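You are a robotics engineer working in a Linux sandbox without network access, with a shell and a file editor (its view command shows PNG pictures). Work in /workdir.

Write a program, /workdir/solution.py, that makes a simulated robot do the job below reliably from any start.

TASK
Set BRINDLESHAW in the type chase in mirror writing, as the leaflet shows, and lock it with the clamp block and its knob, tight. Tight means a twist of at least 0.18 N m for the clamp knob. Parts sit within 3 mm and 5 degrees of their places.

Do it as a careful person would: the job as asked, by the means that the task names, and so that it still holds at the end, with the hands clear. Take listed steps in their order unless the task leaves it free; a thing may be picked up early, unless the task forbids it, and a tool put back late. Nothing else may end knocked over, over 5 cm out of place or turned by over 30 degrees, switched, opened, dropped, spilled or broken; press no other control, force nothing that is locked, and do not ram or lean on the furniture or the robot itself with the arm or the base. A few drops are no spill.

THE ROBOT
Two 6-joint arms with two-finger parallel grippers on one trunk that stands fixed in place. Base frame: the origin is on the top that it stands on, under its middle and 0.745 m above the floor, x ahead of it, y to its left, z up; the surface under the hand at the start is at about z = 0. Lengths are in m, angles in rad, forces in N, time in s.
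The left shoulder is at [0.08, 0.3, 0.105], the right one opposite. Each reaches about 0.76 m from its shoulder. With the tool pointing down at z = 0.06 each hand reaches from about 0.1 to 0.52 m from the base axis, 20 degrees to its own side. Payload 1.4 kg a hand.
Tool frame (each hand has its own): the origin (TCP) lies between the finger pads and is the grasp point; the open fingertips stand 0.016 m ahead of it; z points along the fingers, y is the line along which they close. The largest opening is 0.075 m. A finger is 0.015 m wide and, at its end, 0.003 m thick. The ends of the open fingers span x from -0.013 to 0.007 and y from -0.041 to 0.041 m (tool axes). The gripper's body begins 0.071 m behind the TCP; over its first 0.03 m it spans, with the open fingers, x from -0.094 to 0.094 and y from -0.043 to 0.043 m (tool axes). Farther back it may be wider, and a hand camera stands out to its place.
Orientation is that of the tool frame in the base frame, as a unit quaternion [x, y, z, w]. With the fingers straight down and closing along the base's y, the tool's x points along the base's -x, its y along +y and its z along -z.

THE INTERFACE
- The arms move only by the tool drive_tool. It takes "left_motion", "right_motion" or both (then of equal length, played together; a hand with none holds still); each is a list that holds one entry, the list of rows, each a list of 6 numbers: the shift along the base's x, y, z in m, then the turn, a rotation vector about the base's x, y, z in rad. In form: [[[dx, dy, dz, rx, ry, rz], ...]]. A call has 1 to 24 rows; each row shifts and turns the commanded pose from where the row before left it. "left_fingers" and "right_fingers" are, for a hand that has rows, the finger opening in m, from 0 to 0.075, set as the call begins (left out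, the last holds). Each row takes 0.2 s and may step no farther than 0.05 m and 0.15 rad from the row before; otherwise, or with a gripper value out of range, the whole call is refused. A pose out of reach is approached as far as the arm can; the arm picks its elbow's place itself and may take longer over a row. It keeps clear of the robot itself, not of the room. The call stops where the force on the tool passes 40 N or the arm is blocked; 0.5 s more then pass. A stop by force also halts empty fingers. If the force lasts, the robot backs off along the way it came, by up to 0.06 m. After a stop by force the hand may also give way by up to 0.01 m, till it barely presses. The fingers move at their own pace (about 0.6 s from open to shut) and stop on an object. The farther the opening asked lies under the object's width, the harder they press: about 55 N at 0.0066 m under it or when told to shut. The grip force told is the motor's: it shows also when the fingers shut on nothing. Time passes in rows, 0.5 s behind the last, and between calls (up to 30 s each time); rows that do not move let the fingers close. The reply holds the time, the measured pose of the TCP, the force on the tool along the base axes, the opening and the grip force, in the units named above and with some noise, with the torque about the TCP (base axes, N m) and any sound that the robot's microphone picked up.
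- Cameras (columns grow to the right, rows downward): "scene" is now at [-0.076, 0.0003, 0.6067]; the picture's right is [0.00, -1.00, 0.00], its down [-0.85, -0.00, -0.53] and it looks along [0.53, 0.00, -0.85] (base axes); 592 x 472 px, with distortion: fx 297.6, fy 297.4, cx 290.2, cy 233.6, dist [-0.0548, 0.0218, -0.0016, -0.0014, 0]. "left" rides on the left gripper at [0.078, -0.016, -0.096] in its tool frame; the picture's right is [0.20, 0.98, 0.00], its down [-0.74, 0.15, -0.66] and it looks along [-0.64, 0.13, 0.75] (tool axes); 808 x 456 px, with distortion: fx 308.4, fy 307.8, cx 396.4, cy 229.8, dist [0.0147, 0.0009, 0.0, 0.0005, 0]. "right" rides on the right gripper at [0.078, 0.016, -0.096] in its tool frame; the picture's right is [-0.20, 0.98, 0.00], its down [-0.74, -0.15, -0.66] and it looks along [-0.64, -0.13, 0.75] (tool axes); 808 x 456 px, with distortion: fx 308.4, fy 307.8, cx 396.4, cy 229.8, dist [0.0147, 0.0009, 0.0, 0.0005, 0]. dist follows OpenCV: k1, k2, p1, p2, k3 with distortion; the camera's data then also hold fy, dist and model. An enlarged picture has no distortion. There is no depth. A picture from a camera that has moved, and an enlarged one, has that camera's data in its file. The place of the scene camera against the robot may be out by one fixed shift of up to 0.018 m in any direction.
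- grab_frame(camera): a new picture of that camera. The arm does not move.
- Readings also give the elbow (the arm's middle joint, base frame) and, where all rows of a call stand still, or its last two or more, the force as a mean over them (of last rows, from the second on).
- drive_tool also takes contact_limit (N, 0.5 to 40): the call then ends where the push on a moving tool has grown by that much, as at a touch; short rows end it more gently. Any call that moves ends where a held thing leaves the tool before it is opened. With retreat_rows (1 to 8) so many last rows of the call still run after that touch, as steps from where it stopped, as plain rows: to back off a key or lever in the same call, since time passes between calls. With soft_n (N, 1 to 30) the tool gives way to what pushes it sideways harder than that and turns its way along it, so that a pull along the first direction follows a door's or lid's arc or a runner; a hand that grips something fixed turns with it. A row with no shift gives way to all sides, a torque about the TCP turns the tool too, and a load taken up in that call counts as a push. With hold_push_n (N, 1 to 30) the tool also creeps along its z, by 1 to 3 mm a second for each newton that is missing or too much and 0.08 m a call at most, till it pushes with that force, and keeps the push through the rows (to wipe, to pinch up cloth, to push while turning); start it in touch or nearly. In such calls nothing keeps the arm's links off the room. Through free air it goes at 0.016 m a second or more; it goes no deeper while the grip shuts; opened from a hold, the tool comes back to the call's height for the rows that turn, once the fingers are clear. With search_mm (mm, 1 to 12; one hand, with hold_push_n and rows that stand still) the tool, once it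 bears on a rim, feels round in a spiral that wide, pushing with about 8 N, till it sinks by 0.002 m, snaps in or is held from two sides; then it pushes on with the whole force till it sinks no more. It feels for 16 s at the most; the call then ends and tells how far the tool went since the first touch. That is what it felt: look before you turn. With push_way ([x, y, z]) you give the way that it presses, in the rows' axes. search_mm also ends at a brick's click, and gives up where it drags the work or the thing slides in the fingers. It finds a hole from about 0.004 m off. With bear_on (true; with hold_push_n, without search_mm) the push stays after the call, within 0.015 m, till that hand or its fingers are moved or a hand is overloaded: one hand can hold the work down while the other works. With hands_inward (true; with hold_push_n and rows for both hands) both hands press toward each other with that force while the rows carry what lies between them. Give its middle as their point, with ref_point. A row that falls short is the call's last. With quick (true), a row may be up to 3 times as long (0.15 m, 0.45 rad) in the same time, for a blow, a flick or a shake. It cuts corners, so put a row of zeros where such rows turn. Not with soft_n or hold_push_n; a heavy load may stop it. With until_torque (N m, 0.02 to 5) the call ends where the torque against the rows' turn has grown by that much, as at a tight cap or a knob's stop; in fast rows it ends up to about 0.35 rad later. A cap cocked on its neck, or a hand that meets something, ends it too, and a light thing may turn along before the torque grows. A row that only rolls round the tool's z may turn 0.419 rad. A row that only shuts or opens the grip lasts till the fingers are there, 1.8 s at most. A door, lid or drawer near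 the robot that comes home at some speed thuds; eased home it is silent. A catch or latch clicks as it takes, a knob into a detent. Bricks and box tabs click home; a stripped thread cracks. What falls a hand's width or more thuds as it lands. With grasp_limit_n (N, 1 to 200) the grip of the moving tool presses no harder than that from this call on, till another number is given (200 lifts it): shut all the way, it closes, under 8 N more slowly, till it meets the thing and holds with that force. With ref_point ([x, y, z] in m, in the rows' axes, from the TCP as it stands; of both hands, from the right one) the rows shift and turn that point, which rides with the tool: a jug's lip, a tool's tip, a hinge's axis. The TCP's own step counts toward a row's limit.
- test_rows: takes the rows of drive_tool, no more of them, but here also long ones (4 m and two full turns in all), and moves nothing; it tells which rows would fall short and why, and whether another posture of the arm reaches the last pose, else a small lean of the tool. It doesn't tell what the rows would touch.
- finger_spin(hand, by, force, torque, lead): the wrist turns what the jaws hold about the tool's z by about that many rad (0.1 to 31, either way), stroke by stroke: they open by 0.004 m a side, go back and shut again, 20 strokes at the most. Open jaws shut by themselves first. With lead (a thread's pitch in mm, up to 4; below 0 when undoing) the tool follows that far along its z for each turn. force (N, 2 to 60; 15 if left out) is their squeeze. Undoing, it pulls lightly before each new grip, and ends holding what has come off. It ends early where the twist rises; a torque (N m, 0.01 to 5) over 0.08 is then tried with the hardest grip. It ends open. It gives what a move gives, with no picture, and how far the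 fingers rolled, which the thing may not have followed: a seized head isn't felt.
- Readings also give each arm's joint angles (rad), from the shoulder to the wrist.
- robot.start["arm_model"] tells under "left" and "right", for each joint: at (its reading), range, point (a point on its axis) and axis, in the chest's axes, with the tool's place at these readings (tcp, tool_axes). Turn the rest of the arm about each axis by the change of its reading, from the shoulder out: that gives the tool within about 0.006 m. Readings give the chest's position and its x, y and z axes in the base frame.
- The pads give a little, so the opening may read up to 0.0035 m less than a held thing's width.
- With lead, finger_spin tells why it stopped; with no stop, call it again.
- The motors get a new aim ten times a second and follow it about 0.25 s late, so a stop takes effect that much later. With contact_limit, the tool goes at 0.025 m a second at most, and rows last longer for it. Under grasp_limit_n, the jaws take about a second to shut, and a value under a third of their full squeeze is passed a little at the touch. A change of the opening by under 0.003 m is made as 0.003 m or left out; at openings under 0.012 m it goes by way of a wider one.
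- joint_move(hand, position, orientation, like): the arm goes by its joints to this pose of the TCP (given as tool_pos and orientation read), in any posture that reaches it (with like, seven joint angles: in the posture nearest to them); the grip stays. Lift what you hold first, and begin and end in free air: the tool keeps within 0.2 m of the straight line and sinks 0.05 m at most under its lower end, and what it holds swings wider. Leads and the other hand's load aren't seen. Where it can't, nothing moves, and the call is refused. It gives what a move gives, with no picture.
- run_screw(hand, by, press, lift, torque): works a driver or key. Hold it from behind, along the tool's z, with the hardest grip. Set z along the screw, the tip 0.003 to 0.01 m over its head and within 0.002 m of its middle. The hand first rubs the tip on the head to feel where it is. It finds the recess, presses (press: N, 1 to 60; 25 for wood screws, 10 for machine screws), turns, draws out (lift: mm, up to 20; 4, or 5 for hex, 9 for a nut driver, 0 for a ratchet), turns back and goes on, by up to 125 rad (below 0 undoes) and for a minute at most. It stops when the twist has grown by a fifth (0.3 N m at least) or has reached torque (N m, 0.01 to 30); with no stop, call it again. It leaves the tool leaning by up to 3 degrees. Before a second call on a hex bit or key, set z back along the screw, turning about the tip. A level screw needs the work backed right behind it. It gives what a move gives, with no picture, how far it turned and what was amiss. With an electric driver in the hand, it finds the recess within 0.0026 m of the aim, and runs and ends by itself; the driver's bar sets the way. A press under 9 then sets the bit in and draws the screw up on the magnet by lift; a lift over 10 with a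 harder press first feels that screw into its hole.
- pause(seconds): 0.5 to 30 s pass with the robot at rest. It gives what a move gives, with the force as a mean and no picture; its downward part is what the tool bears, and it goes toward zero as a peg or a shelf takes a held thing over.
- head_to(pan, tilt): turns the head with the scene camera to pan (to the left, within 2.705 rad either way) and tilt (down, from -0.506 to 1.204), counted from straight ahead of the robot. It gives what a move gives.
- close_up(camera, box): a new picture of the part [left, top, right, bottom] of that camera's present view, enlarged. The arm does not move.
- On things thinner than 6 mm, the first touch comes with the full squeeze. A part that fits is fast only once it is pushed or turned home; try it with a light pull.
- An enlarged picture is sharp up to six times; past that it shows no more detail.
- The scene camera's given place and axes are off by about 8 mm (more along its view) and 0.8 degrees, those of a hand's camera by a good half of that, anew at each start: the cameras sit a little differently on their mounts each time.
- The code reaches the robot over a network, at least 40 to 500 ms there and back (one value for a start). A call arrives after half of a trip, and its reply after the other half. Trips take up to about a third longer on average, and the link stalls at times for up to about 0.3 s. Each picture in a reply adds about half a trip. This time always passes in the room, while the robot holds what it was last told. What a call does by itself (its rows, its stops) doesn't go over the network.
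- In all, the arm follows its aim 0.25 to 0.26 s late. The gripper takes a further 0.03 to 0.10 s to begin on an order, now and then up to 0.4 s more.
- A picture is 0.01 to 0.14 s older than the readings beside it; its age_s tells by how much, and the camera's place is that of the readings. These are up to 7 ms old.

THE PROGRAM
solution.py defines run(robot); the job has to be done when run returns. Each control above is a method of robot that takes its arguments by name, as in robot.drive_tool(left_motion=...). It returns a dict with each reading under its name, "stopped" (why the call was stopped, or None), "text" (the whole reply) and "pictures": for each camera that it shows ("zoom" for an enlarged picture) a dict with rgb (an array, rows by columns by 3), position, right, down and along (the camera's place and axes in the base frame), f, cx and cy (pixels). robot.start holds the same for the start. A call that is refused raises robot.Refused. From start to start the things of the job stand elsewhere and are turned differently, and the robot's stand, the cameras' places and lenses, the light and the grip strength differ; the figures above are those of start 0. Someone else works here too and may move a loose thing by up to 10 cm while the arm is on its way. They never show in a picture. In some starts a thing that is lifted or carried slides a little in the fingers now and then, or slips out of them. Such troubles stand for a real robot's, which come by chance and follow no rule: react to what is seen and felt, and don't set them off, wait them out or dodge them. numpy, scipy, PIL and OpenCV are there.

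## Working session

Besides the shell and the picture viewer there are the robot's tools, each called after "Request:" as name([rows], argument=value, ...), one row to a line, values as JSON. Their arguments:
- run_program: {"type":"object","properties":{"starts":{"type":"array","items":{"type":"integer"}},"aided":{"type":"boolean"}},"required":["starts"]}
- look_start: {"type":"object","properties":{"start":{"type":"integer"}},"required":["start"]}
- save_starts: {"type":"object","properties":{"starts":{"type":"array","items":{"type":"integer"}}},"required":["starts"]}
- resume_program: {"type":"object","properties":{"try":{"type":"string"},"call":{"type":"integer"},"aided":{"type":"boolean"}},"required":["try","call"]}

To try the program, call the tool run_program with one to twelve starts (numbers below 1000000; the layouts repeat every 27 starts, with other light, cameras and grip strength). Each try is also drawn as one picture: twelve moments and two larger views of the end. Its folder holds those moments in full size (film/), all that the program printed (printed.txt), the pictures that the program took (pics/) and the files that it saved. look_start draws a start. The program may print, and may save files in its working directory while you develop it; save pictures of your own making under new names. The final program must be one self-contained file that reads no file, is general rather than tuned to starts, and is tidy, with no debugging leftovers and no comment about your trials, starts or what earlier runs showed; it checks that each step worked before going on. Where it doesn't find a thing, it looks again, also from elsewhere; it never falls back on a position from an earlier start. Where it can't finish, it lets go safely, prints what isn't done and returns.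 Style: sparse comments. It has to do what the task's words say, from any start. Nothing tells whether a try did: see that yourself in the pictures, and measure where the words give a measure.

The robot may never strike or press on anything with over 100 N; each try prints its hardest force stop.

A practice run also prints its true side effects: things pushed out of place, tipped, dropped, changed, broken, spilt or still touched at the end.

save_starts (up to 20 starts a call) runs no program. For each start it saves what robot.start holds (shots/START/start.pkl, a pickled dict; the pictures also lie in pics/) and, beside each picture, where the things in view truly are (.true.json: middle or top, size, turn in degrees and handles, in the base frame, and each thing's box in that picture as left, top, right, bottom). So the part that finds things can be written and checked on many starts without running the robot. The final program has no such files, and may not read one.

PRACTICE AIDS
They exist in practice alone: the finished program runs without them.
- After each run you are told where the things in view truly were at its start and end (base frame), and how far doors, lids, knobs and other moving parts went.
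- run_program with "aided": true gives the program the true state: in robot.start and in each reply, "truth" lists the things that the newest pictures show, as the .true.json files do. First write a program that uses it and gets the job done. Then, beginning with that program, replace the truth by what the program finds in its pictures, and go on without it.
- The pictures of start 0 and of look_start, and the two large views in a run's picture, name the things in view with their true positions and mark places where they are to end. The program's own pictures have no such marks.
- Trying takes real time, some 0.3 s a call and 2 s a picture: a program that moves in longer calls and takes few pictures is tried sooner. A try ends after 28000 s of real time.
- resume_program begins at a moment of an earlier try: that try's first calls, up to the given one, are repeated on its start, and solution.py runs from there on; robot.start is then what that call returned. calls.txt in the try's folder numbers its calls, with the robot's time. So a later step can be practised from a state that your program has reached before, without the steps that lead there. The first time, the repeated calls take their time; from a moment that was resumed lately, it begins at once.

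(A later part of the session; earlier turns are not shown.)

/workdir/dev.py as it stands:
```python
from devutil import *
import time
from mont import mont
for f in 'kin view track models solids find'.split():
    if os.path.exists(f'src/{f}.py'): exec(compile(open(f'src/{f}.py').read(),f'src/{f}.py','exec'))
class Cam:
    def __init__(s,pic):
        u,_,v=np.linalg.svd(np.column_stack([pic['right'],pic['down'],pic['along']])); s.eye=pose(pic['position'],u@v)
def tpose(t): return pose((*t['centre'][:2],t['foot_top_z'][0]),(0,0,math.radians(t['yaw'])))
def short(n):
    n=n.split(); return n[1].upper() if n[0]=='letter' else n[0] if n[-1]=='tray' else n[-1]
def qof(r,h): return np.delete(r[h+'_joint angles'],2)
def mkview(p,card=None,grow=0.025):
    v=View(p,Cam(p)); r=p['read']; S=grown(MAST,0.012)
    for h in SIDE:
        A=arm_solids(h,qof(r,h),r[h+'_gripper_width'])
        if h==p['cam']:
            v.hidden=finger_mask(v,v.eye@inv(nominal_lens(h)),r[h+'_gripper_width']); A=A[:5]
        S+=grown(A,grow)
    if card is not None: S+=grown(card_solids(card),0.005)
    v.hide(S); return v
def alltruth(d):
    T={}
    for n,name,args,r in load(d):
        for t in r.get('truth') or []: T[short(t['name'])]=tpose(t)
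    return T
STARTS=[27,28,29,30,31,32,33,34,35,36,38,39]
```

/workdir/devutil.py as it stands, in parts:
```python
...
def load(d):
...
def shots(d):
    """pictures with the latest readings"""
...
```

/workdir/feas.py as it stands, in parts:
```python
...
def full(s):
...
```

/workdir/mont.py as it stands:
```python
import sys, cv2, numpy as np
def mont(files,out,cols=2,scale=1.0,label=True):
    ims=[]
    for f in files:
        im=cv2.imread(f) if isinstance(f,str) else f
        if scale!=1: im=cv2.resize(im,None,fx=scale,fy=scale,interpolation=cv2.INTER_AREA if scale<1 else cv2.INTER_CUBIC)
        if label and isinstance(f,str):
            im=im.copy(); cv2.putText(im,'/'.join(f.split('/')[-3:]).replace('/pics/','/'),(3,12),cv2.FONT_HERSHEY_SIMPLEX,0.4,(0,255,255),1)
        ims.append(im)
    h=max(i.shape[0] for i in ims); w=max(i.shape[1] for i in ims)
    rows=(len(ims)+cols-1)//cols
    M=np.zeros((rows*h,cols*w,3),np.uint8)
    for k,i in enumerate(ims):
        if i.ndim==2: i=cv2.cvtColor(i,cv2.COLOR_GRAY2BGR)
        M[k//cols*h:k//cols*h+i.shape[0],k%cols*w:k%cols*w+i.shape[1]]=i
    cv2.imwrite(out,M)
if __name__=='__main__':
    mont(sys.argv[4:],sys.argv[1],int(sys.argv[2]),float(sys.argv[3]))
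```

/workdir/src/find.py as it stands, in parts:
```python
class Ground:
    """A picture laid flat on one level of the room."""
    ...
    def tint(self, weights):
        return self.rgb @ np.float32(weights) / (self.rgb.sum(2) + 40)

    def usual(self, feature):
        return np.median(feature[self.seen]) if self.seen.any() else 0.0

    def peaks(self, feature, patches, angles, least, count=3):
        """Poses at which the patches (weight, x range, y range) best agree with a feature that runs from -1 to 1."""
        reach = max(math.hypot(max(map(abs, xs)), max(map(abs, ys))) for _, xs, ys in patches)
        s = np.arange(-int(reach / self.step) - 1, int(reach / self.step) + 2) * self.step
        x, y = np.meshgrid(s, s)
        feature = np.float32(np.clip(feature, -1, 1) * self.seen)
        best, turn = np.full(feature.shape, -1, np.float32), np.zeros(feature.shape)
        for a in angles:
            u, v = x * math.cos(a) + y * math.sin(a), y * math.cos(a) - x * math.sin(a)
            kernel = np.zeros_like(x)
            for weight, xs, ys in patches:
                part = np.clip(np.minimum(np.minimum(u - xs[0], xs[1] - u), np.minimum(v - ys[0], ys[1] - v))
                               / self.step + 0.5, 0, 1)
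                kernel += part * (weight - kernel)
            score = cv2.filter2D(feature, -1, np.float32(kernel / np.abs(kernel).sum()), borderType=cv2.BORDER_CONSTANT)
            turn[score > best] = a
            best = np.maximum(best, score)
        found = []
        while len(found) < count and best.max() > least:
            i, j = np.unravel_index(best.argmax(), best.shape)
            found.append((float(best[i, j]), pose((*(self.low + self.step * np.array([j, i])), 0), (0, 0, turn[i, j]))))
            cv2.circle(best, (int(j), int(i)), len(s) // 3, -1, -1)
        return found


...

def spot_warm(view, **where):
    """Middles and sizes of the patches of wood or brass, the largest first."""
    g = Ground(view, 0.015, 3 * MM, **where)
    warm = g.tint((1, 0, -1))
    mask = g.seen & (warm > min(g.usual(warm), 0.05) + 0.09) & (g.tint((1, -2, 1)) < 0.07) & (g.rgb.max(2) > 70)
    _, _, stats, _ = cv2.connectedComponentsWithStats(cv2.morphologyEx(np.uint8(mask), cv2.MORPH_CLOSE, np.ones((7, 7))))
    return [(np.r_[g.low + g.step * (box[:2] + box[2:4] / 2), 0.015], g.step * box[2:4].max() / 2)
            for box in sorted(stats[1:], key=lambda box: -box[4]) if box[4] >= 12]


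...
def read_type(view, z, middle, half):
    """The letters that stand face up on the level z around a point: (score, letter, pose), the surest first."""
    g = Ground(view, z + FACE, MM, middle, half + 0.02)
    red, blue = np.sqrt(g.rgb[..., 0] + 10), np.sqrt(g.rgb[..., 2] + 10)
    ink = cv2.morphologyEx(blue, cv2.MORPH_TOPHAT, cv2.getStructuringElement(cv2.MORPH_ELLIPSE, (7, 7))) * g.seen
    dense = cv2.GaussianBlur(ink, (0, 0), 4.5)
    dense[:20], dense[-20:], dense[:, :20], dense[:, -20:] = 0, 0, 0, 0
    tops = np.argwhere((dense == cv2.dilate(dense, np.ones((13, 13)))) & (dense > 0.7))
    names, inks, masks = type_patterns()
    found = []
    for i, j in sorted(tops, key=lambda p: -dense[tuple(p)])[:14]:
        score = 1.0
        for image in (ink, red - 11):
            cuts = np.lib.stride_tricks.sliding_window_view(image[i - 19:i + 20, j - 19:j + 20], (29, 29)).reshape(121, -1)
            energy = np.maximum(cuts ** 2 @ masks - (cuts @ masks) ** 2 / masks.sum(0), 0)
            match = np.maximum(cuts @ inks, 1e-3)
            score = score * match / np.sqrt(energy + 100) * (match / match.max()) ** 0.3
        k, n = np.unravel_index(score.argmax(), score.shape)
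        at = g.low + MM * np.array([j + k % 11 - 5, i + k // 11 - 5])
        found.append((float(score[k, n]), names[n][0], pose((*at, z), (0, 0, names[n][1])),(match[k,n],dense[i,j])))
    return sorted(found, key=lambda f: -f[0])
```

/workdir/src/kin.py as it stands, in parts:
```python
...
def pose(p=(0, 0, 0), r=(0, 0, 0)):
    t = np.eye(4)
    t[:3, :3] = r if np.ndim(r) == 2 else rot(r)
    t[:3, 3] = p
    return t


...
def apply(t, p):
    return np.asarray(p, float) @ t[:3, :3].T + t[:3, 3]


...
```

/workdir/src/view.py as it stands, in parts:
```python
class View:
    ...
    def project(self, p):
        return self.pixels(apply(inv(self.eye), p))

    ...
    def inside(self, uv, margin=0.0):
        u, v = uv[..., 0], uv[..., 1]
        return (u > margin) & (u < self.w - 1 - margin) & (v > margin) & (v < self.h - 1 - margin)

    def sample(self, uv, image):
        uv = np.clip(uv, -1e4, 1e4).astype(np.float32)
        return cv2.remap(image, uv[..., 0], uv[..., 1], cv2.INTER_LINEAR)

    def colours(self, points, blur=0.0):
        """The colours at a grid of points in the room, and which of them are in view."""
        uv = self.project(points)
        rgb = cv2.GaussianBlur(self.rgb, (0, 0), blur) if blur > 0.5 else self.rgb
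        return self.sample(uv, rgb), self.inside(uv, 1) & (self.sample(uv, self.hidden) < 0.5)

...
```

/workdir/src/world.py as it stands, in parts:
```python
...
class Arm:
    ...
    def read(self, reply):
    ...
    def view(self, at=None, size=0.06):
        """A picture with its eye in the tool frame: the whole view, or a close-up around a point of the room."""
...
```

```bash
cd /workdir && sed -i 's/,(match\[k,n\],dense\[i,j\])))/))/; s/(dense > 0.7))/(dense > 1.15))/' src/find.py && cat > an13.py <<'E'
exec(open('dev.py').read())
yaw=lambda t: math.degrees(math.atan2(t[1,0],t[0,0]))
name=sys.argv[1]; fn=globals()['spot_'+name]; key={'card':'leaflet'}.get(name,name)
t0=time.time();n=0
for s in STARTS:
    d=f'runs/010_start{s}'; T=alltruth(d); line=''
    if key not in T: print(s,'no truth'); continue
    for p in shots(d):
        if p['kind']=='zoom' or (name=='card' and p['cam']!='scene'): continue
        v=mkview(p,T.get('leaflet') if name!='card' else None); n+=1
        _,vis=v.colours(apply(T[key],np.array([[(0,-CARD_FOOT*(name=='card'),0.015)]])))
        F=fn(v); line+=' |'+p['cam'][0]+('+' if vis[0,0] else '')
        for sc,t in F:
            e=np.linalg.norm((t-T[key])[:2,3]); a=abs((yaw(t)-yaw(T[key])+90)%180-90)*(name!='knob')
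            line+=f" {sc*100:.0f}"+('' if e<0.045 and a<12 else f'~({e*1e3:.0f},{a:.0f})' if e<0.13 else '!')
    print(s,line)
print((time.time()-t0)/n)
E
export OMP_NUM_THREADS=1; (python3 an13.py block > /tmp/a; python3 an13.py knob >> /tmp/a ) & (python3 an13.py chase > /tmp/b; python3 an13.py card >> /tmp/b); wait; cat /tmp/a /tmp/b
```

```text
27  |s+ 87 55! 48 |r 19! 19! |l 19! 18! 17! |s+ 86 53! 44~(32,12) |s+ 89 58! 54 |s+ 89 57! 54 |s+ 87 55! 50 |s+ 86 53! 45~(32,12) |l+ 77 29~(43,28) 23~(51,88) |l 20! 19! |r+ 88 81 19! |r 19! 19!
28  |s+ 75 52! 19~(79,24) |r 75! 34! 21! |l 19! 19! |s+ 77 53! 18! |s+ 82 53! 19! |s+ 81 53! 19! |s+ 75 53! 19! |s+ 75 53! 19! |l+ 96 23 22 |l 20! 19! |r+ 85 48 25! |r 20! 19!
29  |s 36~(6,52) 19! 17! |r |l 19! 19! |s 54~(23,22) 18! 18! |s 28~(1,60) 18! 18! |s 25~(1,60) 18! 18! |s 44~(27,22) 19! 19! |s 54~(23,22) 19! 18! |l+ 71~(44,22) 60~(73,8) 28~(105,8) |l 20! 19! |r 20! 19! 17! |r 20! 19!
30  |s+ 74 54! 38~(41,36) |r+ 82 51! 27 |l 29! 19! 19! |s+ 77 50! 38~(25,43) |s+ 74 54! 35~(22,73) |s+ 75 53! 28~(28,43) |s+ 74 52! 35~(41,36) |s+ 77 50! 38~(25,43) |l 20! 19! 17! |l 20! 19! |r+ 67~(14,28) 26 20! |r 20! 19!
31  |s+ 82 18! 18! |r 19! |l+ 91 31 31 |s+ 80 19! 17! |s+ 82~(48,12) 18! 18! |s+ 82~(46,2) 18! 18! |s+ 81 19! 19! |s+ 80 19! 18! |l 35~(38,72) 20! 17! |l 20! 19! |r 35 19! 19! |r 20! 19!
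32  |s+ 85 50! 18! |r 19! 19! |l 19! 17! |s+ 85 50! 18! |s+ 83 52! 18! |s+ 83 52! 18! |s+ 85 48! 19! |s+ 86 50! 18 |l+ 91 25 21~(62,4) |l 20! 19! 15! |r+ 73 24~(56,70) 20! |r 19! 19!
33  |s+ 88 20 18! |r 19! |l 20! 19! 16! |s+ 89 19! 18~(109,10) |s+ 87 20 18~(108,10) |s+ 87 20 18~(108,10) |s+ 86 19~(110,10) 19! |s+ 89 19! 18! |l+ 88 38 25~(57,5) |l 20! 19! 15! |r+ 87 62 25~(57,10) |r 20! 19! 17!
34  |s 74 22~(23,18) 17! |r 19! 19! 16! |l+ 90 20 19! |s 76 25~(24,18) 19! |s 19! 18! 18! |s 19! 18! 18! |s+ 82 39 19! |s 57~(27,18) 19! 18! |l+ 75 36~(23,70) 20! |l 59~(23,48) 23 22~(31,86) |r 20! 19! 17! |r 20! 19!
35  |s+ 73 50! 41~(17,57) |r+ 88 65 20! |l 19! 18! |s+ 73 41~(6,72) 18! |s+ 77 53! 38~(30,50) |s+ 78 50! 28~(36,50) |s+ 73 51! 39~(17,57) |s+ 73 41~(6,72) 18! |l 20! 19! 17! |l 20! 20! |r 60~(39,12) 39 26~(62,50) |r 19! 19!
36  |s+ 90 32~(30,12) 28 |r 25~(34,87) 19~(31,48) 18! |l 19! 19! 15! |s+ 87 29 24~(49,12) |s+ 90 34 27 |s+ 89 34~(30,12) 26~(38,12) |s+ 88 30 28 |s+ 87 30 25~(49,4) |l 20! 20! 17! |l 20! 20! |r+ 61 23 20! |r 19! 18! 18!
38  |s+ 78 22~(29,40) 18~(43,56) |r+ 22 17! |l 19! 19! 17! |s+ 73~(19,20) 24 18! |s+ 78 19~(40,33) 18! |s+ 79 29~(25,40) 18! |s+ 79 19! 19~(41,40) |s+ 73 28 19! |l 20! 19! 17! |l 19! 19! |r+ 82 20! 19~(68,57) |r 20! 19! 18!
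39  |s+ 48 26~(41,70) 17! |r 19! 18! |l+ 93 23~(33,12) 18 |s 19! 18! 18! |s 18! 17! 17! |s 18! 17! 17! |s 19! 19! 18! |s 18! 18! 18! |l+ 84 22~(8,12) 20! |l+ 78 20! 19! |r 20! 20! 17! |r 20! 19!
0.4562434454758962
27  |s+ 96 92! 73! |r 71! 66! 64! |l 64! 61! 61! |s+ 88! 87 75! |s+ 94 71! 70! |s+ 94 71! 71! |s+ 94 91! 81! |s+ 88! 86 84! |l 82! 70! 55~(109,0) |l 67! 57! 50! |r+ 88 79 72~(124,0) |r 82! 71! 58!
28  |s+ 99 95! 95! |r 66! 66! 65! |l 70! 68! 68! |s+ 97 81! 80! |s+ 97 93! 74! |s+ 98 93! 80! |s+ 99 94! 94! |s+ 97 82! 78! |l+ 97 79! 67! |l 75! 68! 60! |r+ 95 73! 66! |r 71! 64! 58!
29  |s 80! 73! 67! |r+ 84 68~(114,0) 61~(123,0) |l 77! 73! 62! |s 84! 78! 69! |s 82! 62! 60! |s 76! 71! 61! |s 79! 79! 62! |s 84! 76! 75! |l 65! 60! 55! |l 69! 61! 58! |r 67! 61! 52! |r+ 82 64~(119,0) 54~(117,0)
30  |s+ 98 93! 90! |r 76! 73! 71! |l 76! 75! 68! |s+ 96! 89! 87! |s+ 97 88! 79! |s+ 97 88! 79! |s+ 96 96! 89! |s+ 96! 88! 86! |l 95! 70! 68! |l 84! 82! 67! |r 68! 57! 55! |r 74! 71! 65!
31  |s+ 99 64! 61! |r 52! 50! 47! |l 75! 72! 66! |s+ 96 76! 55~(72,0) |s+ 98 65! 58! |s+ 98 65! 59! |s+ 99 75! 71! |s+ 97 75! 55~(72,0) |l+ 87 62 54! |l 70! 67! 62! |r+ 74 73! 63! |r 74! 72! 70!
32  |s 94! 74! 73! |r 69! 67! 64! |l 66! 66! 65! |s 94! 75! 73! |s 93! 71! 70! |s 93! 71! 71! |s 93! 84! 74! |s 92! 89! 73! |l 72~(101,0) 70! 62! |l 77! 65~(98,0) 64! |r+ 82~(77,0) 64! 53! |r 77!
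33  |s 54! 53! 52! |r 60! 53! |l 76! 75! 70! |s 74! 63! 55! |s 72! 62! 54! |s 61! 55! 53! |s 60! 51! 51! |s 73! 57! 55! |l 72! 65! 65! |l 63! 63! 59! |r 73! 71! 49! |r+ 80 62! 57!
34  |s+ 98 66~(94,0) 66! |r 61! 54! 52! |l+ 74 52~(112,0) 49~(117,0) |s+ 98 68! 66! |s+ 96 74! 63~(101,0) |s+ 96 74! 63~(101,0) |s+ 97 74! 69! |s+ 96 70! 64! |l 68! 59! 52! |l 67! 53! 47! |r 63! 60! 46! |r 67! 66! 64!
35  |s+ 99 93! 91! |r 76! 75! 65! |l 73! 70! 58! |s+ 95 86! 81! |s+ 96 91! 68! |s+ 96 92! 70! |s+ 98 93! 92! |s+ 95 86! 81! |l+ 85 61! 57! |l 70! 68! 52! |r+ 94 80! 69! |r 72! 66! 45!
36  |s 53! 49~(126,0) 48! |r+ 96 57~(62,0) 53~(63,0) |l 74! 71! 64! |s+ 87 75! 73! |s 76! 56! 52~(126,0) |s 72! 53! 49~(126,0) |s 61! 61! 59! |s 76! 74! 70! |l 54! 52! 48! |l 70! 65! 60! |r+ 94 56~(98,0) 56~(65,0) |r+ 95 65! 62!
38  |s 83! 75! 71! |r+ 94 73! 64! |l 76! 71! 66! |s 74! 72! 72! |s 84! 83! 75! |s 83! 83! 76! |s 72! 68! 68! |s 71! 70! 67! |l 80! 79! 72! |l 76! 60! 58! |r+ 60! 59! 55! |r+ 94 68!
39  |s+ 86 75! 57! |r 72! 63! 59! |l 62! 54! 51~(118,0) |s+ 88 57~(128,0) 49! |s+ 83 70! 60! |s+ 87 67! 59! |s+ 89 56~(118,0) 53! |s+ 91 56~(125,0) 54! |l+ 94 57! 56! |l 65! 56! 56! |r+ 73 70! 68! |r 75! 63! 54!
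0.21338861187299094
27  |s+ 95 43~(96,1) |r 36! 24! |l 22! |s+ 94 43~(96,1) |s+ 85 39~(94,1) |s+ 91 41~(94,1) |s+ 94 42~(96,1) |s+ 92 43~(96,1) |l+ 72 40~(87,1) |l 21! 20! |r+ 60 38~(64,1) |r
28  |s+ 86 43~(125,1) |r |l 20! |s+ 89 45~(129,1) |s+ 81 41~(117,1) |s+ 80 41~(117,1) |s+ 86 42~(125,5) |s+ 89 46~(125,1) |l 60 50! |l |r+ 86 42~(118,1) |r 26! 22!
29  |s+ 76 39~(95,1) |r 28 |l 20! |s+ 90 45~(104,1) |s+ 69 36~(93,1) |s+ 69 37~(93,1) |s+ 78 37~(100,1) |s+ 87 39~(109,1) |l |l |r+ 75 46~(116,1) |r
30  |s+ 61 29~(112,2) |r |l |s+ 74 32~(98,6) |s+ 44 22! |s+ 46 22~(114,2) |s+ 57 26~(112,6) |s+ 73 33~(98,6) |l 64 22~(119,10) |l |r 60 34~(110,2) |r 20!
31  |s+ 92 36~(129,2) |r |l |s+ 91 36~(116,2) |s+ 90 34~(73,2) |s+ 90 34~(73,2) |s+ 92 37~(129,2) |s+ 91 37~(116,2) |l+ 87 42~(116,6) |l 20! |r+ 77 31~(117,2) |r 20!
32  |s+ 90 46~(94,2) |r |l |s+ 88 45~(99,2) |s+ 86 42~(91,2) |s+ 87 43~(91,2) |s+ 90 46~(94,2) |s+ 89 46~(97,2) |l+ 86 38~(95,2) |l |r+ 69~(49,2) 42! |r
33  |s+ 86 35~(116,4) |r |l |s+ 91 36~(116,0) |s+ 81 33~(113,0) |s+ 82 32~(117,0) |s+ 87 36~(116,0) |s+ 91 37~(116,0) |l+ 40~(39,16) 32! |l |r+ 82 42~(90,4) |r 20!
34  |s+ 68 38~(103,2) |r |l |s+ 67 38~(104,2) |s+ 71 39~(111,2) |s+ 71 38~(111,2) |s+ 85 38~(105,2) |s+ 73 38~(104,2) |l+ 79 38~(103,2) |l |r 20~(91,10) |r
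35  |s+ 89 37~(102,2) |r 27! |l 20! |s+ 92 37~(116,2) |s+ 94 38~(105,2) |s+ 93 38~(105,2) |s+ 90 37~(102,2) |s+ 92 37~(116,2) |l+ 64~(59,10) 37! |l |r+ 65 42~(98,2) |r
36  |s+ 89 36~(95,7) |r+ 62 33~(115,5) |l |s+ 93 37~(123,1) |s+ 89 35~(114,3) |s+ 90 38~(96,1) |s+ 91 36~(122,1) |s+ 93 36~(123,1) |l 44 24~(110,9) |l |r 64 |r
38  |s+ 66 39~(95,4) |r |l |s+ 68 36~(103,4) |s+ 59 36~(95,4) |s+ 63 37~(99,4) |s+ 73 38~(100,0) |s+ 71 39~(99,4) |l 46 30~(99,4) |l |r+ 59 27~(92,4) |r
39  |s+ 85 41~(114,1) |r |l |s+ 80 38~(91,1) |s+ 88 37~(91,1) |s+ 91 36~(123,1) |s+ 94 38~(107,1) |s+ 86 39~(121,1) |l+ 82 36~(85,3) |l |r+ 65 30~(84,13) |r
0.8461732251776589
27 no truth
28 no truth
29  |s 50! |s+ 53! 53! |s 53! 53! |s+ 53! |s+ 53! 53~(124,88) 51! |s+ 53!
30 no truth
31  |s+ 83 |s+ 84 |s+ 81 53! |s+ 85 53! |s+ 91 |s+ 94
32 no truth
33  |s+ 58~(108,2) 47! |s+ 57! 53! |s+ 59~(47,2) |s+ 63~(96,2) 49! |s+ 72! 66~(52,2) 51! |s+ 58! 53
34  |s+ 59! 52 |s+ 59! 53! |s 76! 53! 53! |s 76! 51! 50~(45,1) |s+ 69~(106,1) 50! |s+ 64! 51!
35 no truth
36  |s+ 55! 53! |s+ 53! 53! 53 |s+ 53! 53! |s+ 57~(106,2) 53! |s+ 64 51! |s+ 63 53!
38  |s+ 63~(96,0) 49! |s+ 60! 53! |s+ 65 53! |s+ 67 50! |s+ 67~(48,0) |s+ 56~(96,0)
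39  |s 51! 51! 46! |s 53! 53! 53! |s 53! 53! |s 52! 51! |s+ 55! 53! |s 54! 52! 48!
0.7864857117335001
```

```bash
cd /workdir && python3 - <<'E'
s=open('src/find.py').read()
i=s.index('    def peaks'); j=s.index('def spot_warm')
s=s[:i]+'''    def peaks(self, feature, inner, outer, turns, least):
        """Poses at which a feature (0 to 1) fills an oblong and is missing from a larger one around it."""
        s = np.arange(-int(math.hypot(*outer) / self.step) - 1, int(math.hypot(*outer) / self.step) + 2) * self.step
        x, y = np.meshgrid(s, s)
        feature = np.float32(np.where(self.seen, np.clip(feature, 0, 1), 0.25))
        best, turn = np.full(feature.shape, -1, np.float32), np.zeros(feature.shape)
        for a in np.arange(turns) * math.pi / turns:
            u, v = np.abs(x * math.cos(a) + y * math.sin(a)), np.abs(y * math.cos(a) - x * math.sin(a))
            core, gap, whole = (np.clip(np.minimum(p - u, q - v) / self.step + 0.5, 0, 1)
                                for p, q in (inner, np.add(inner, outer) / 2, outer))
            kernel = core / core.sum() - (whole - gap) / (whole - gap).sum()
            score = cv2.filter2D(feature, -1, np.float32(kernel))
            turn[score > best] = a
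            best = np.maximum(best, score)
        found = []
        while len(found) < 3 and best.max() > least:
            i, j = np.unravel_index(best.argmax(), best.shape)
            found.append((float(best[i, j]), pose((*(self.low + self.step * np.array([j, i])), 0), (0, 0, turn[i, j]))))
            cv2.circle(best, (int(j), int(i)), len(s) // 2, -1, -1)
        return found


def spot_block(view, **where):
    g = Ground(view, 0.015, 3 * MM, **where)
    return g.peaks((g.tint((1, -2, 1)) - 0.06) / 0.07, (0.031, 0.013), (0.047, 0.031), 24, 0.45)


def spot_knob(view, **where):
    g = Ground(view, KNOB_H, 2.5 * MM, **where)
    light = np.log(g.rgb.min(2) + 10)
    light -= cv2.morphologyEx(light, cv2.MORPH_OPEN, np.ones((19, 19)))
    return g.peaks((light - 0.25) / 0.3 * (np.abs(g.tint((1, 0, -1))) < 0.1), (0.011, 0.011), (0.027, 0.027), 4, 0.55)


def spot_chase(view, **where):
    g = Ground(view, 0.02, 4 * MM, **where)
    blue = g.tint((-1, 0, 1))
    return g.peaks((blue - g.usual(blue) - 0.008) / 0.028, (0.124, 0.033), (0.15, 0.058), 45, 0.4)


def spot_card(view):
    light = np.log(view.rgb.min(2) + 10)
    light = cv2.morphologyEx(light, cv2.MORPH_CLOSE, np.ones((7, 7)))
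    light = np.clip((light - np.median(light) - 0.3) / 0.3, 0, 1) * (1 - view.hidden) + 0.4 * view.hidden
    rim = np.array([(u, 0, v) for u in np.linspace(-1, 1, 9) for v in np.linspace(-1, 1, 7) if max(abs(u), abs(v)) == 1])
    half = np.array([CARD_WIDTH, 0, CARD_SLANT]) / 2
    rng = np.random.default_rng(0)
    bearing, far = rng.uniform(-math.pi, math.pi, 20000), rng.uniform(0.35, 0.85, 20000)
    tries = np.column_stack([far * np.cos(bearing), far * np.sin(bearing), bearing + rng.uniform(-2.4, -0.7, 20000)])
    for margin in (0.03, 0.02, 0.015, 0.01, 0.007, 0.005):
        p = apply(CARD_FACE, np.vstack([rim * (half - margin), rim * (half + margin)]) + (0, 0, half[2]))
        xy = (p[:, 0] + 1j * p[:, 1]) * np.exp(1j * tries[:, 2:]) + tries[:, :1] + 1j * tries[:, 1:2]
        uv = view.project(np.stack([xy.real, xy.imag, np.broadcast_to(p[:, 2], xy.shape)], -1))
        value = np.where(view.inside(uv), view.sample(uv, light), 0.4)
        score = value[:, :len(rim)].mean(1) - value[:, len(rim):].mean(1)
        best = tries[np.argsort(-score)[:40]]
        tries = np.repeat(best, 60, 0) + rng.standard_normal((2400, 3)) * margin * np.array([0.6, 0.6, 3])
    return [(score.max(), pose((*best[0, :2], 0), (0, 0, best[0, 2])))] if score.max() > 0.3 else []


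'''+s[j:]
open('src/find.py','w').write(s)
s=open('dev.py').read()
s+='''
def cardof(s):
    d=f'runs/010_start{s}'; F=[]
    for p in shots(d):
        if p['kind']=='scene': F+=spot_card(mkview(p,None,0.012))
    return sorted(F,key=lambda f:-f[0])
'''
open('dev.py','w').write(s)
E
cat > an14.py <<'E'
exec(open('dev.py').read())
yaw=lambda t: math.degrees(math.atan2(t[1,0],t[0,0]))
C={}
for s in STARTS:
    T=alltruth(f'runs/010_start{s}'); t0=time.time(); F=cardof(s); C[s]=F[0][1]
    f=lambda t:f'{t[0,3]*1e3:.0f},{t[1,3]*1e3:.0f},{yaw(t):.0f}'
    print(s,f(T['leaflet']) if 'leaflet' in T else '-',' | '.join(f'{sc*100:.0f}: {f(t)}' for sc,t in F),round(time.time()-t0,1))
pickle.dump(C,open('cards.pkl','wb'))
E
export OMP_NUM_THREADS=1; python3 an14.py; sed -i "s/v=mkview(p,T.get('leaflet') if name!='card' else None)/v=mkview(p,pickle.load(open('cards.pkl','rb'))[s],0.015)/" an13.py;  (python3 an13.py block > /tmp/a; python3 an13.py knob >> /tmp/a ) & (python3 an13.py chase > /tmp/b); wait; cat /tmp/a /tmp/b
```

```text
27 - 58: 596,110,-92 | 54: 655,103,-91 | 45: 595,105,-92 | 33: 595,107,-91 | 33: 593,108,-90 | 33: 591,107,-92 2.5
28 - 61: 604,55,-88 | 60: 600,55,-88 | 52: 593,57,-88 | 51: 591,56,-88 | 48: 605,56,-89 | 47: 610,51,-89 2.5
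29 569,-267,-98 38: 663,-293,-97 | 35: 391,38,-87 | 34: 644,-292,-98 | 31: 384,-38,-87 2.0
30 - 80: 606,34,-91 | 68: 602,33,-91 | 52: 600,34,-90 | 52: 600,34,-90 | 51: 600,32,-91 | 51: 600,31,-92 2.3
31 571,-40,-90 52: 597,-62,-90 | 49: 602,-60,-90 | 47: 580,-52,-90 | 46: 580,-52,-89 | 46: 564,-59,-84 | 39: 547,-76,-90 2.3
32 - 52: 575,107,-88 | 47: 636,99,-88 | 46: 565,108,-88 | 45: 569,100,-89 | 44: 575,103,-88 | 42: 573,105,-88 2.0
33 581,-184,-86 54: 611,-176,-85 | 49: 676,-169,-82 | 40: 670,-170,-84 | 35: 607,-171,-84 | 35: 612,-178,-84 | 34: 604,-174,-85 2.0
34 588,197,-89 51: 609,191,-94 | 43: 594,198,-93 | 43: 566,200,-89 | 41: 563,205,-88 | 36: 581,191,-88 | 36: 582,188,-91 2.1
35 - 63: 604,-70,-87 | 57: 604,-69,-88 | 49: 585,-66,-86 | 46: 615,-69,-89 | 46: 616,-69,-88 | 34: 589,-64,-87 2.3
36 573,-171,-89 46: 632,-154,-87 | 46: 629,-151,-88 | 39: 627,-153,-89 | 34: 564,-155,-90 | 33: 576,-158,-91 | 33: 568,-154,-92 2.4
38 586,-171,-93 52: 583,-169,-95 | 50: 578,-172,-95 | 40: 585,-168,-95 | 38: 650,-156,-94 | 37: 574,-172,-95 | 36: 574,-172,-93 2.3
39 548,276,-96 34: 617,277,-94 2.3
27  |s+ 97 |r |l |s+ 98 |s+ 95 |s+ 95 |s+ 97 |s+ 98 |l+ 84 |l |r+ 90 |r
28  |s+ 88 |r |l |s+ 91 |s+ 95 |s+ 94 |s+ 87 |s+ 89 |l+ 98 |l |r+ 97 |r
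29  |s+ 57~(25,22) |r |l |s+ 83 |s+ 45~(6,45) |s+ 45~(6,52) |s+ 70~(23,15) |s+ 84 |l+ 81~(43,22) 46~(96,15) |l |r |r
30  |s+ 98 |r+ 93 |l |s+ 99 |s+ 98 |s+ 99 |s+ 98 |s+ 99 |l |l |r+ 76 |r
31  |s+ 94 |r |l+ 98 |s+ 95 |s+ 95~(48,5) |s+ 95~(46,2) |s+ 95 |s+ 93 |l |l |r |r
32  |s+ 98 |r |l |s+ 99 |s+ 99 |s+ 99 |s+ 99 |s+ 99 |l+ 98 |l |r+ 87 |r
33  |s+ 99 |r |l |s+ 98 |s+ 99 |s+ 99 |s+ 97 |s+ 99 |l+ 93 |l |r+ 92 |r
34  |s+ 96 |r |l+ 99 |s+ 96 |s |s |s+ 99 |s+ 88 |l+ 97 |l 68~(23,48) |r |r
35  |s+ 98 |r+ 88 |l |s+ 98 |s+ 99 |s+ 99 |s+ 98 |s+ 98 |l |l |r 63 |r
36  |s+ 98 |r |l |s+ 99 |s+ 98 |s+ 99 |s+ 99 |s+ 99 |l |l |r+ 63 |r
38  |s+ 99 |r+ |l |s+ 85~(19,12) |s+ 99 |s+ 99 |s+ 99 |s+ 86~(19,12) |l |l |r+ 95 |r
39  |s+ 92 |r |l+ 94 |s+ 54~(7,72) |s |s |s |s |l+ 99 |l+ 98 |r |r
0.5788089202509986
27  |s+ 96 77! 65! |r 79! 76! 66! |l 79! 60! 59! |s+ 84 83! 78! |s+ 95 73! 71! |s+ 94 71! 70! |s+ 95 75! 68! |s+ 86 83! 81! |l 77! 67! 62~(89,0) |l 77! 62! |r+ 87 77! 76 |r 83! 78! 75!
28  |s+ 100 78! 72! |r 70! 70! 65! |l 75! 67! 65! |s+ 99 82! 66! |s+ 99 81! 79! |s+ 99 79! 77~(103,0) |s+ 100 76! 70! |s+ 99 84! 68! |l+ 98 84! 77! |l 82! 74! |r+ 97 72! 64! |r 80! 69! 60!
29  |s 83! 78! 75! |r+ 87 73! 72! |l 79! 74! 69! |s 88! 81! 79! |s 84! 77! 76! |s 80! 79! 77! |s 81! 79! 73! |s 90! 82! 81! |l 75! 68! 64! |l 80! 76! 73! |r 75! 68! 65! |r+ 86 70~(119,0) 67!
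30  |s+ 99 79! 66! |r 82! 81! 79! |l 81! 71! 63! |s+ 77! 77 75! |s+ 98 82! 82! |s+ 98 82! 77! |s+ 97 85! 64! |s+ 88! 81! 76 |l 94! 79! 71! |l 85! 77! 76! |r 72! 70! 59! |r 78! 76! 72!
31  |s+ 99 79! 73! |r 67! 60! 58! |l 80! 71! 70! |s+ 97 83! 73! |s+ 98 73! 66! |s+ 98 66! 60! |s+ 99 77! 77! |s+ 97 83! 64! |l+ 88 66! 65! |l 79! 69! 68! |r+ 80! 79 74! |r 80! 78! 74!
32  |s 72! 69! 67! |r 76! 70! 65! |l 71! 69! 63! |s 82! 76! 74! |s+ 81! 67! 66! |s+ 78! 76 66! |s 77! 69~(84,0) 69! |s 82! 74! 73! |l 75~(96,0) 65! 62! |l 81! 79! 79~(99,0) |r+ 92~(77,0) 71! 61! |r 72!
33  |s 76! 62! 61! |r 74! 72! 68! |l 71! 66! 66! |s 80! 74! 73! |s 78! 76! 70! |s 72! 70! 55! |s 69! 69! 61! |s 80! 72! 70! |l 81! 80! 71! |l 77! 69! 67! |r 83! 78! 60! |r+ 81 70! 64!
34  |s+ 99 74! 68! |r 66! 65! 65! |l+ 78 73! 68! |s+ 100 83! 68! |s+ 98 74! 74! |s+ 98 74! 73! |s+ 98 75! 74! |s+ 98 82! 63! |l 76! 59! 59! |l 70! 68! 59~(104,0) |r 81! 66~(55,0) 61! |r 81! 75! 71!
35  |s+ 99 69! 66! |r 84! 79! 72! |l 80! 59! 56! |s+ 97 67! 63! |s+ 97 81! 72! |s+ 97 74! 73! |s+ 99 72! 71! |s+ 96 62! 57! |l+ 91 71! 66! |l 80! 77! 64! |r+ 94 85! 75~(49,0) |r 75! 75! 71!
36  |s+ 85 63! 59! |r+ 96 68~(67,0) 65~(108,0) |l 84! 73! 70! |s+ 92 83! 82! |s+ 85 83! 59! |s 83! 58! |s 62! 59! 59! |s 83! 81! 72! |l 71! |l 72! 69! 67! |r+ 94 77! 61! |r+ 98 73! 68!
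38  |s 84! 82! 78! |r+ 95 74! 72! |l 72! 72! 71! |s 82! 78! 72! |s 85! 83! 71! |s 85! 82! 71! |s 74! 72! 72! |s 80! 78! 69! |l 80! 79! 72! |l 79! 71! 68! |r+ 88! 70! 59! |r+ 96 76! 63!
39  |s+ 90 82! 79! |r 80! 79! 64! |l 80! 66! 66! |s+ 92 71! 65! |s+ 89 79! 70! |s+ 91 78! 71! |s+ 93 67! 66! |s+ 93 65! 63! |l+ 96 68! 67! |l 71! 67! 65! |r+ 81 79! 76! |r 78! 65! 64!
0.20835843516720665
27  |s+ 99 |r 49! |l |s+ 98 |s+ 86 |s+ 91 |s+ 98 |s+ 97 |l+ 76 |l |r+ 75 |r
28  |s+ 98 |r |l |s+ 97 |s+ 95 |s+ 94 |s+ 98 |s+ 97 |l 61 52! |l |r+ 90 |r 40!
29  |s+ 88 |r |l |s+ 98 |s+ 82 |s+ 89 |s+ 95 |s+ 96 |l |l |r+ 77 |r
30  |s+ 77 |r |l |s+ 86 |s+ 56 |s+ 57 |s+ 72 |s+ 85 |l 76 |l |r 61 |r
31  |s+ 96 |r |l |s+ 96 |s+ 95 |s+ 95 |s+ 96 |s+ 96 |l+ 94 |l |r+ 84 |r
32  |s+ 95 |r |l |s+ 94 |s+ 92 |s+ 92 |s+ 95 |s+ 95 |l+ 90 |l |r+ 74~(50,2) |r
33  |s+ 95 |r |l |s+ 96 |s+ 92 |s+ 93 |s+ 96 |s+ 96 |l+ 51~(53,12) |l |r+ 87 |r
34  |s+ 78 |r |l |s+ 76 |s+ 77 |s+ 77 |s+ 95 |s+ 85 |l+ 84 |l |r |r
35  |s+ 98 |r |l |s+ 97 |s+ 97 |s+ 98 |s+ 98 |s+ 97 |l+ 76~(55,10) |l |r+ 75 |r
36  |s+ 97 |r+ 72 |l |s+ 97 |s+ 98 |s+ 97 |s+ 98 |s+ 97 |l 48 |l |r 67 |r
38  |s+ 79 |r |l |s+ 79 |s+ 72 |s+ 77 |s+ 84 |s+ 81 |l 51 |l |r+ 65 |r
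39  |s+ 96 |r |l |s+ 91 |s+ 95 |s+ 96 |s+ 98 |s+ 94 |l+ 89 |l |r+ 75 |r
0.5288471993472841
```

```bash
cd /workdir && sed -i 's/light = cv2.morphologyEx(light, cv2.MORPH_CLOSE, np.ones((7, 7)))/light = cv2.morphologyEx(light, cv2.MORPH_CLOSE, np.ones((23, 23)))/' src/find.py && export OMP_NUM_THREADS=1; python3 an14.py; cat > an15.py <<'E'
exec(open('dev.py').read())
C=pickle.load(open('cards.pkl','rb')); ims=[]; tr=[]
for s in STARTS:
    d=f'runs/010_start{s}'; T=alltruth(d)
    for p in shots(d):
        if p['kind']=='zoom': continue
        v=mkview(p,C[s],0.015)
        for sc,t in spot_knob(v):
            e=np.linalg.norm((t-T['knob'])[:2,3])
            g=Ground(v,KNOB_H,1*MM,t[:3,3],0.04); im=np.ascontiguousarray(g.rgb[:,:,::-1].astype(np.uint8)); im[~g.seen]//=2
            cv2.putText(im,f'{sc*100:.0f}{p["cam"][0]}',(1,10),0,0.35,(0,255,0))
            if e>0.08 and sc>0.79: ims.append(im)
            elif e<0.08 and sc>0.6: tr.append(im)
print(len(ims),len(tr))
mont(ims[:66]+tr[:88],'v/a.png',22,1)
E
python3 an15.py
```

```text
27 - 56: 595,111,-91 | 54: 656,103,-92 | 35: 597,105,-91 2.4
28 - 60: 604,55,-88 | 60: 602,55,-88 | 47: 592,57,-88 | 47: 593,57,-88 | 43: 605,55,-88 | 42: 609,51,-88 2.3
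29 569,-267,-98 39: 659,-293,-98 | 30: 636,-297,-101 2.3
30 - 74: 604,34,-90 | 65: 602,33,-92 | 49: 600,34,-90 | 49: 600,35,-90 | 45: 599,31,-91 | 44: 601,31,-91 2.2
31 571,-40,-90 56: 603,-63,-89 | 54: 611,-59,-89 | 47: 582,-53,-90 | 46: 582,-52,-90 | 46: 575,-64,-86 | 35: 547,-75,-89 2.2
32 - 58: 576,107,-88 | 51: 572,109,-88 | 48: 571,100,-89 | 46: 566,106,-88 | 43: 575,103,-87 | 41: 576,103,-87 2.2
33 581,-184,-86 54: 611,-175,-85 | 48: 675,-169,-82 | 35: 607,-172,-85 | 35: 606,-172,-84 | 32: 643,-160,-73 2.3
34 588,197,-89 51: 609,190,-94 | 43: 566,200,-89 | 43: 590,195,-93 | 39: 564,201,-89 | 36: 580,188,-90 | 36: 584,186,-91 2.3
35 - 64: 601,-68,-87 | 56: 604,-68,-88 | 49: 587,-68,-86 | 48: 615,-69,-88 | 47: 615,-69,-89 | 34: 588,-65,-87 2.2
36 573,-171,-89 45: 624,-157,-91 | 38: 633,-151,-90 2.0
38 586,-171,-93 52: 582,-169,-95 | 50: 578,-169,-95 | 42: 574,-172,-95 | 41: 575,-172,-94 | 38: 585,-160,-93 | 32: 618,-149,-84 2.1
39 548,276,-96 37: 614,266,-99 | 30: 611,284,-95 1.9
84 69
```

View /workdir/v/a.png

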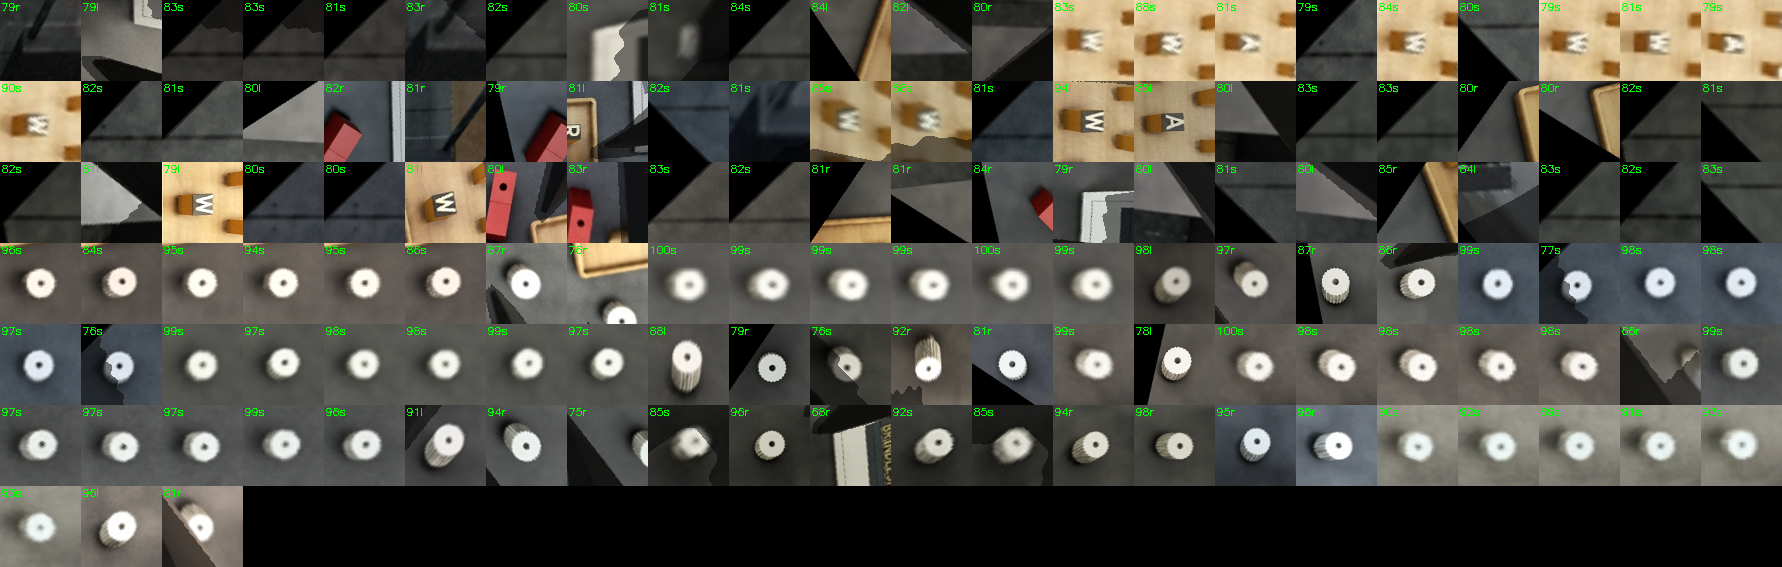

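```bash
cd /workdir && python3 - <<'E'
s=open('src/find.py').read()
i=s.index('def spot_knob'); j=s.index('def spot_chase')
s=s[:i]+'''def spot_knob(view, **where):
    g = Ground(view, KNOB_H, 2.5 * MM, **where)
    around = cv2.morphologyEx(np.where(g.seen, g.rgb.max(2), 255), cv2.MORPH_OPEN, np.ones((19, 19)))
    light = np.log((g.rgb.min(2) + 10) / (np.maximum(around, g.usual(g.rgb.min(2))) + 10))
    return g.peaks((light - 0.15) / 0.3, (0.011, 0.011), (0.027, 0.027), 4, 0.55)


'''+s[j:]
s=s.replace("    rim = np.array([(u","    globals()['DBG']=light\n    rim = np.array([(u")
open('src/find.py','w').write(s)
E
export OMP_NUM_THREADS=1; python3 an13.py knob; cat > an16.py <<'E'
exec(open('dev.py').read())
ims=[]
for s in (29,36,39,27):
    d=f'runs/010_start{s}'; T=alltruth(d)
    for p in [p for p in shots(d) if p['kind']=='scene'][3:]:
        v=mkview(p,None,0.012); F=spot_card(v)
        im=np.ascontiguousarray(v.rgb[:,:,::-1].astype(np.uint8)); im[...,2]=DBG*255
        for t,c in [(f[1],(0,255,0)) for f in F]+([(T['leaflet'],(255,0,0))] if 'leaflet' in T else []):
            cv2.polylines(im,[v.project(apply(t@CARD_FACE,[(-.21,0,0),(.21,0,0),(.21,0,CARD_SLANT),(-.21,0,CARD_SLANT)])).astype(np.int32)],True,c,1)
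        ims.append(im[:260])
mont(ims,'v/a.png',3,0.9)
E
python3 an16.py
```

```text
27  |s+ 98 66! 60~(79,0) |r |l |s+ 94 57~(79,0) 57! |s+ 96 59! |s+ 96 63! 55~(79,0) |s+ 97 |s+ 95 |l 68! 60! |l |r+ 95 |r
28  |s+ 100 72! 70~(107,0) |r 80! 65! 65! |l 64! 62! 61! |s+ 99 71! 68! |s+ 99 79~(104,0) 77! |s+ 100 79~(104,0) 79! |s+ 100 77! 69! |s+ 100 70! 68! |l+ 99 |l |r+ 97 68! 61! |r 73! 60!
29  |s 56! |r+ 89 76! 75! |l 69! |s 55! |s |s |s 74! |s 63! 58! |l |l |r 60! 59! |r+ 89 71~(121,0) 56!
30  |s+ 98 58! |r 74! 73! 64! |l 77! 73! 55! |s+ 65 61! 56! |s+ 97 67! |s+ 97 68! |s+ 96 58! |s+ 64 61! 59! |l 60! 60! 56! |l 71! 70! 67! |r 73! 60! |r 83! 72!
31  |s+ 99 69! 63! |r 78! 75! 61! |l 58! |s+ 97 67! 60! |s+ 98 67! 63! |s+ 98 63! 63! |s+ 99 70! 65! |s+ 97 66! 60! |l+ 94 |l |r+ 87 59~(77,0) |r
32  |s 64! 64! 63~(128,0) |r 79! 61! |l 62! 60! 57! |s 58! 57~(81,0) 57! |s+ 64~(88,0) 63! 62! |s+ 63! 62! 62! |s 69~(128,0) 64! 64! |s 58! 57! |l 59~(123,0) 59! 59! |l 78! 65! 56! |r+ 90~(76,0) 58! |r
33  |s 82! 59! |r 69! 65! 62! |l 66! 62! |s 87! 62! |s 84! 56! |s 84! 59! |s 82! 56! |s 87! 63! |l 70! 67! 59! |l |r 60! |r+ 91 69! 59!
34  |s+ 99 67! 63~(103,0) |r 57! 55! |l+ 86 69~(115,0) |s+ 100 65! 56~(95,0) |s+ 98 78~(110,0) |s+ 97 81~(110,0) |s+ 98 71~(128,0) 56~(109,0) |s+ 98 65! 62~(95,0) |l 55! |l |r |r
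35  |s+ 99 64~(87,0) |r |l 63! 58! |s+ 98 59! 57~(88,0) |s+ 97 64~(97,0) |s+ 97 64~(97,0) 58! |s+ 100 63~(88,0) |s+ 97 60! 58~(88,0) |l+ 93 66! |l 62! |r+ 97 60~(127,0) |r
36  |s+ 62! 60~(128,0) 60 |r+ 91 74~(70,0) 72~(103,0) |l 74! 62! |s+ 96 63~(100,0) 62! |s+ 85 62! 57~(128,0) |s 62~(103,0) 62! |s 63~(87,0) 61! |s 64! 63~(68,0) 56 |l |l |r+ 95 |r+ 95 62! 62~(78,0)
38  |s 72! 71! 69! |r+ 94 67! |l 62! 62! 60! |s 64! 62! 61! |s 75! 71! 71! |s 73! 70! 68! |s 69! 66! 64! |s 66! 66! 61! |l |l |r+ 62~(70,0) 60! |r+ 97 68! 65!
39  |s+ 91 68! 65! |r |l 73! 72! 67! |s+ 92 68! 66! |s+ 91 67! 66! |s+ 92 66! 65! |s+ 93 72! 64! |s+ 93 67! 62! |l+ 96 83! 76! |l |r+ 73 |r
0.24634571042325762
```

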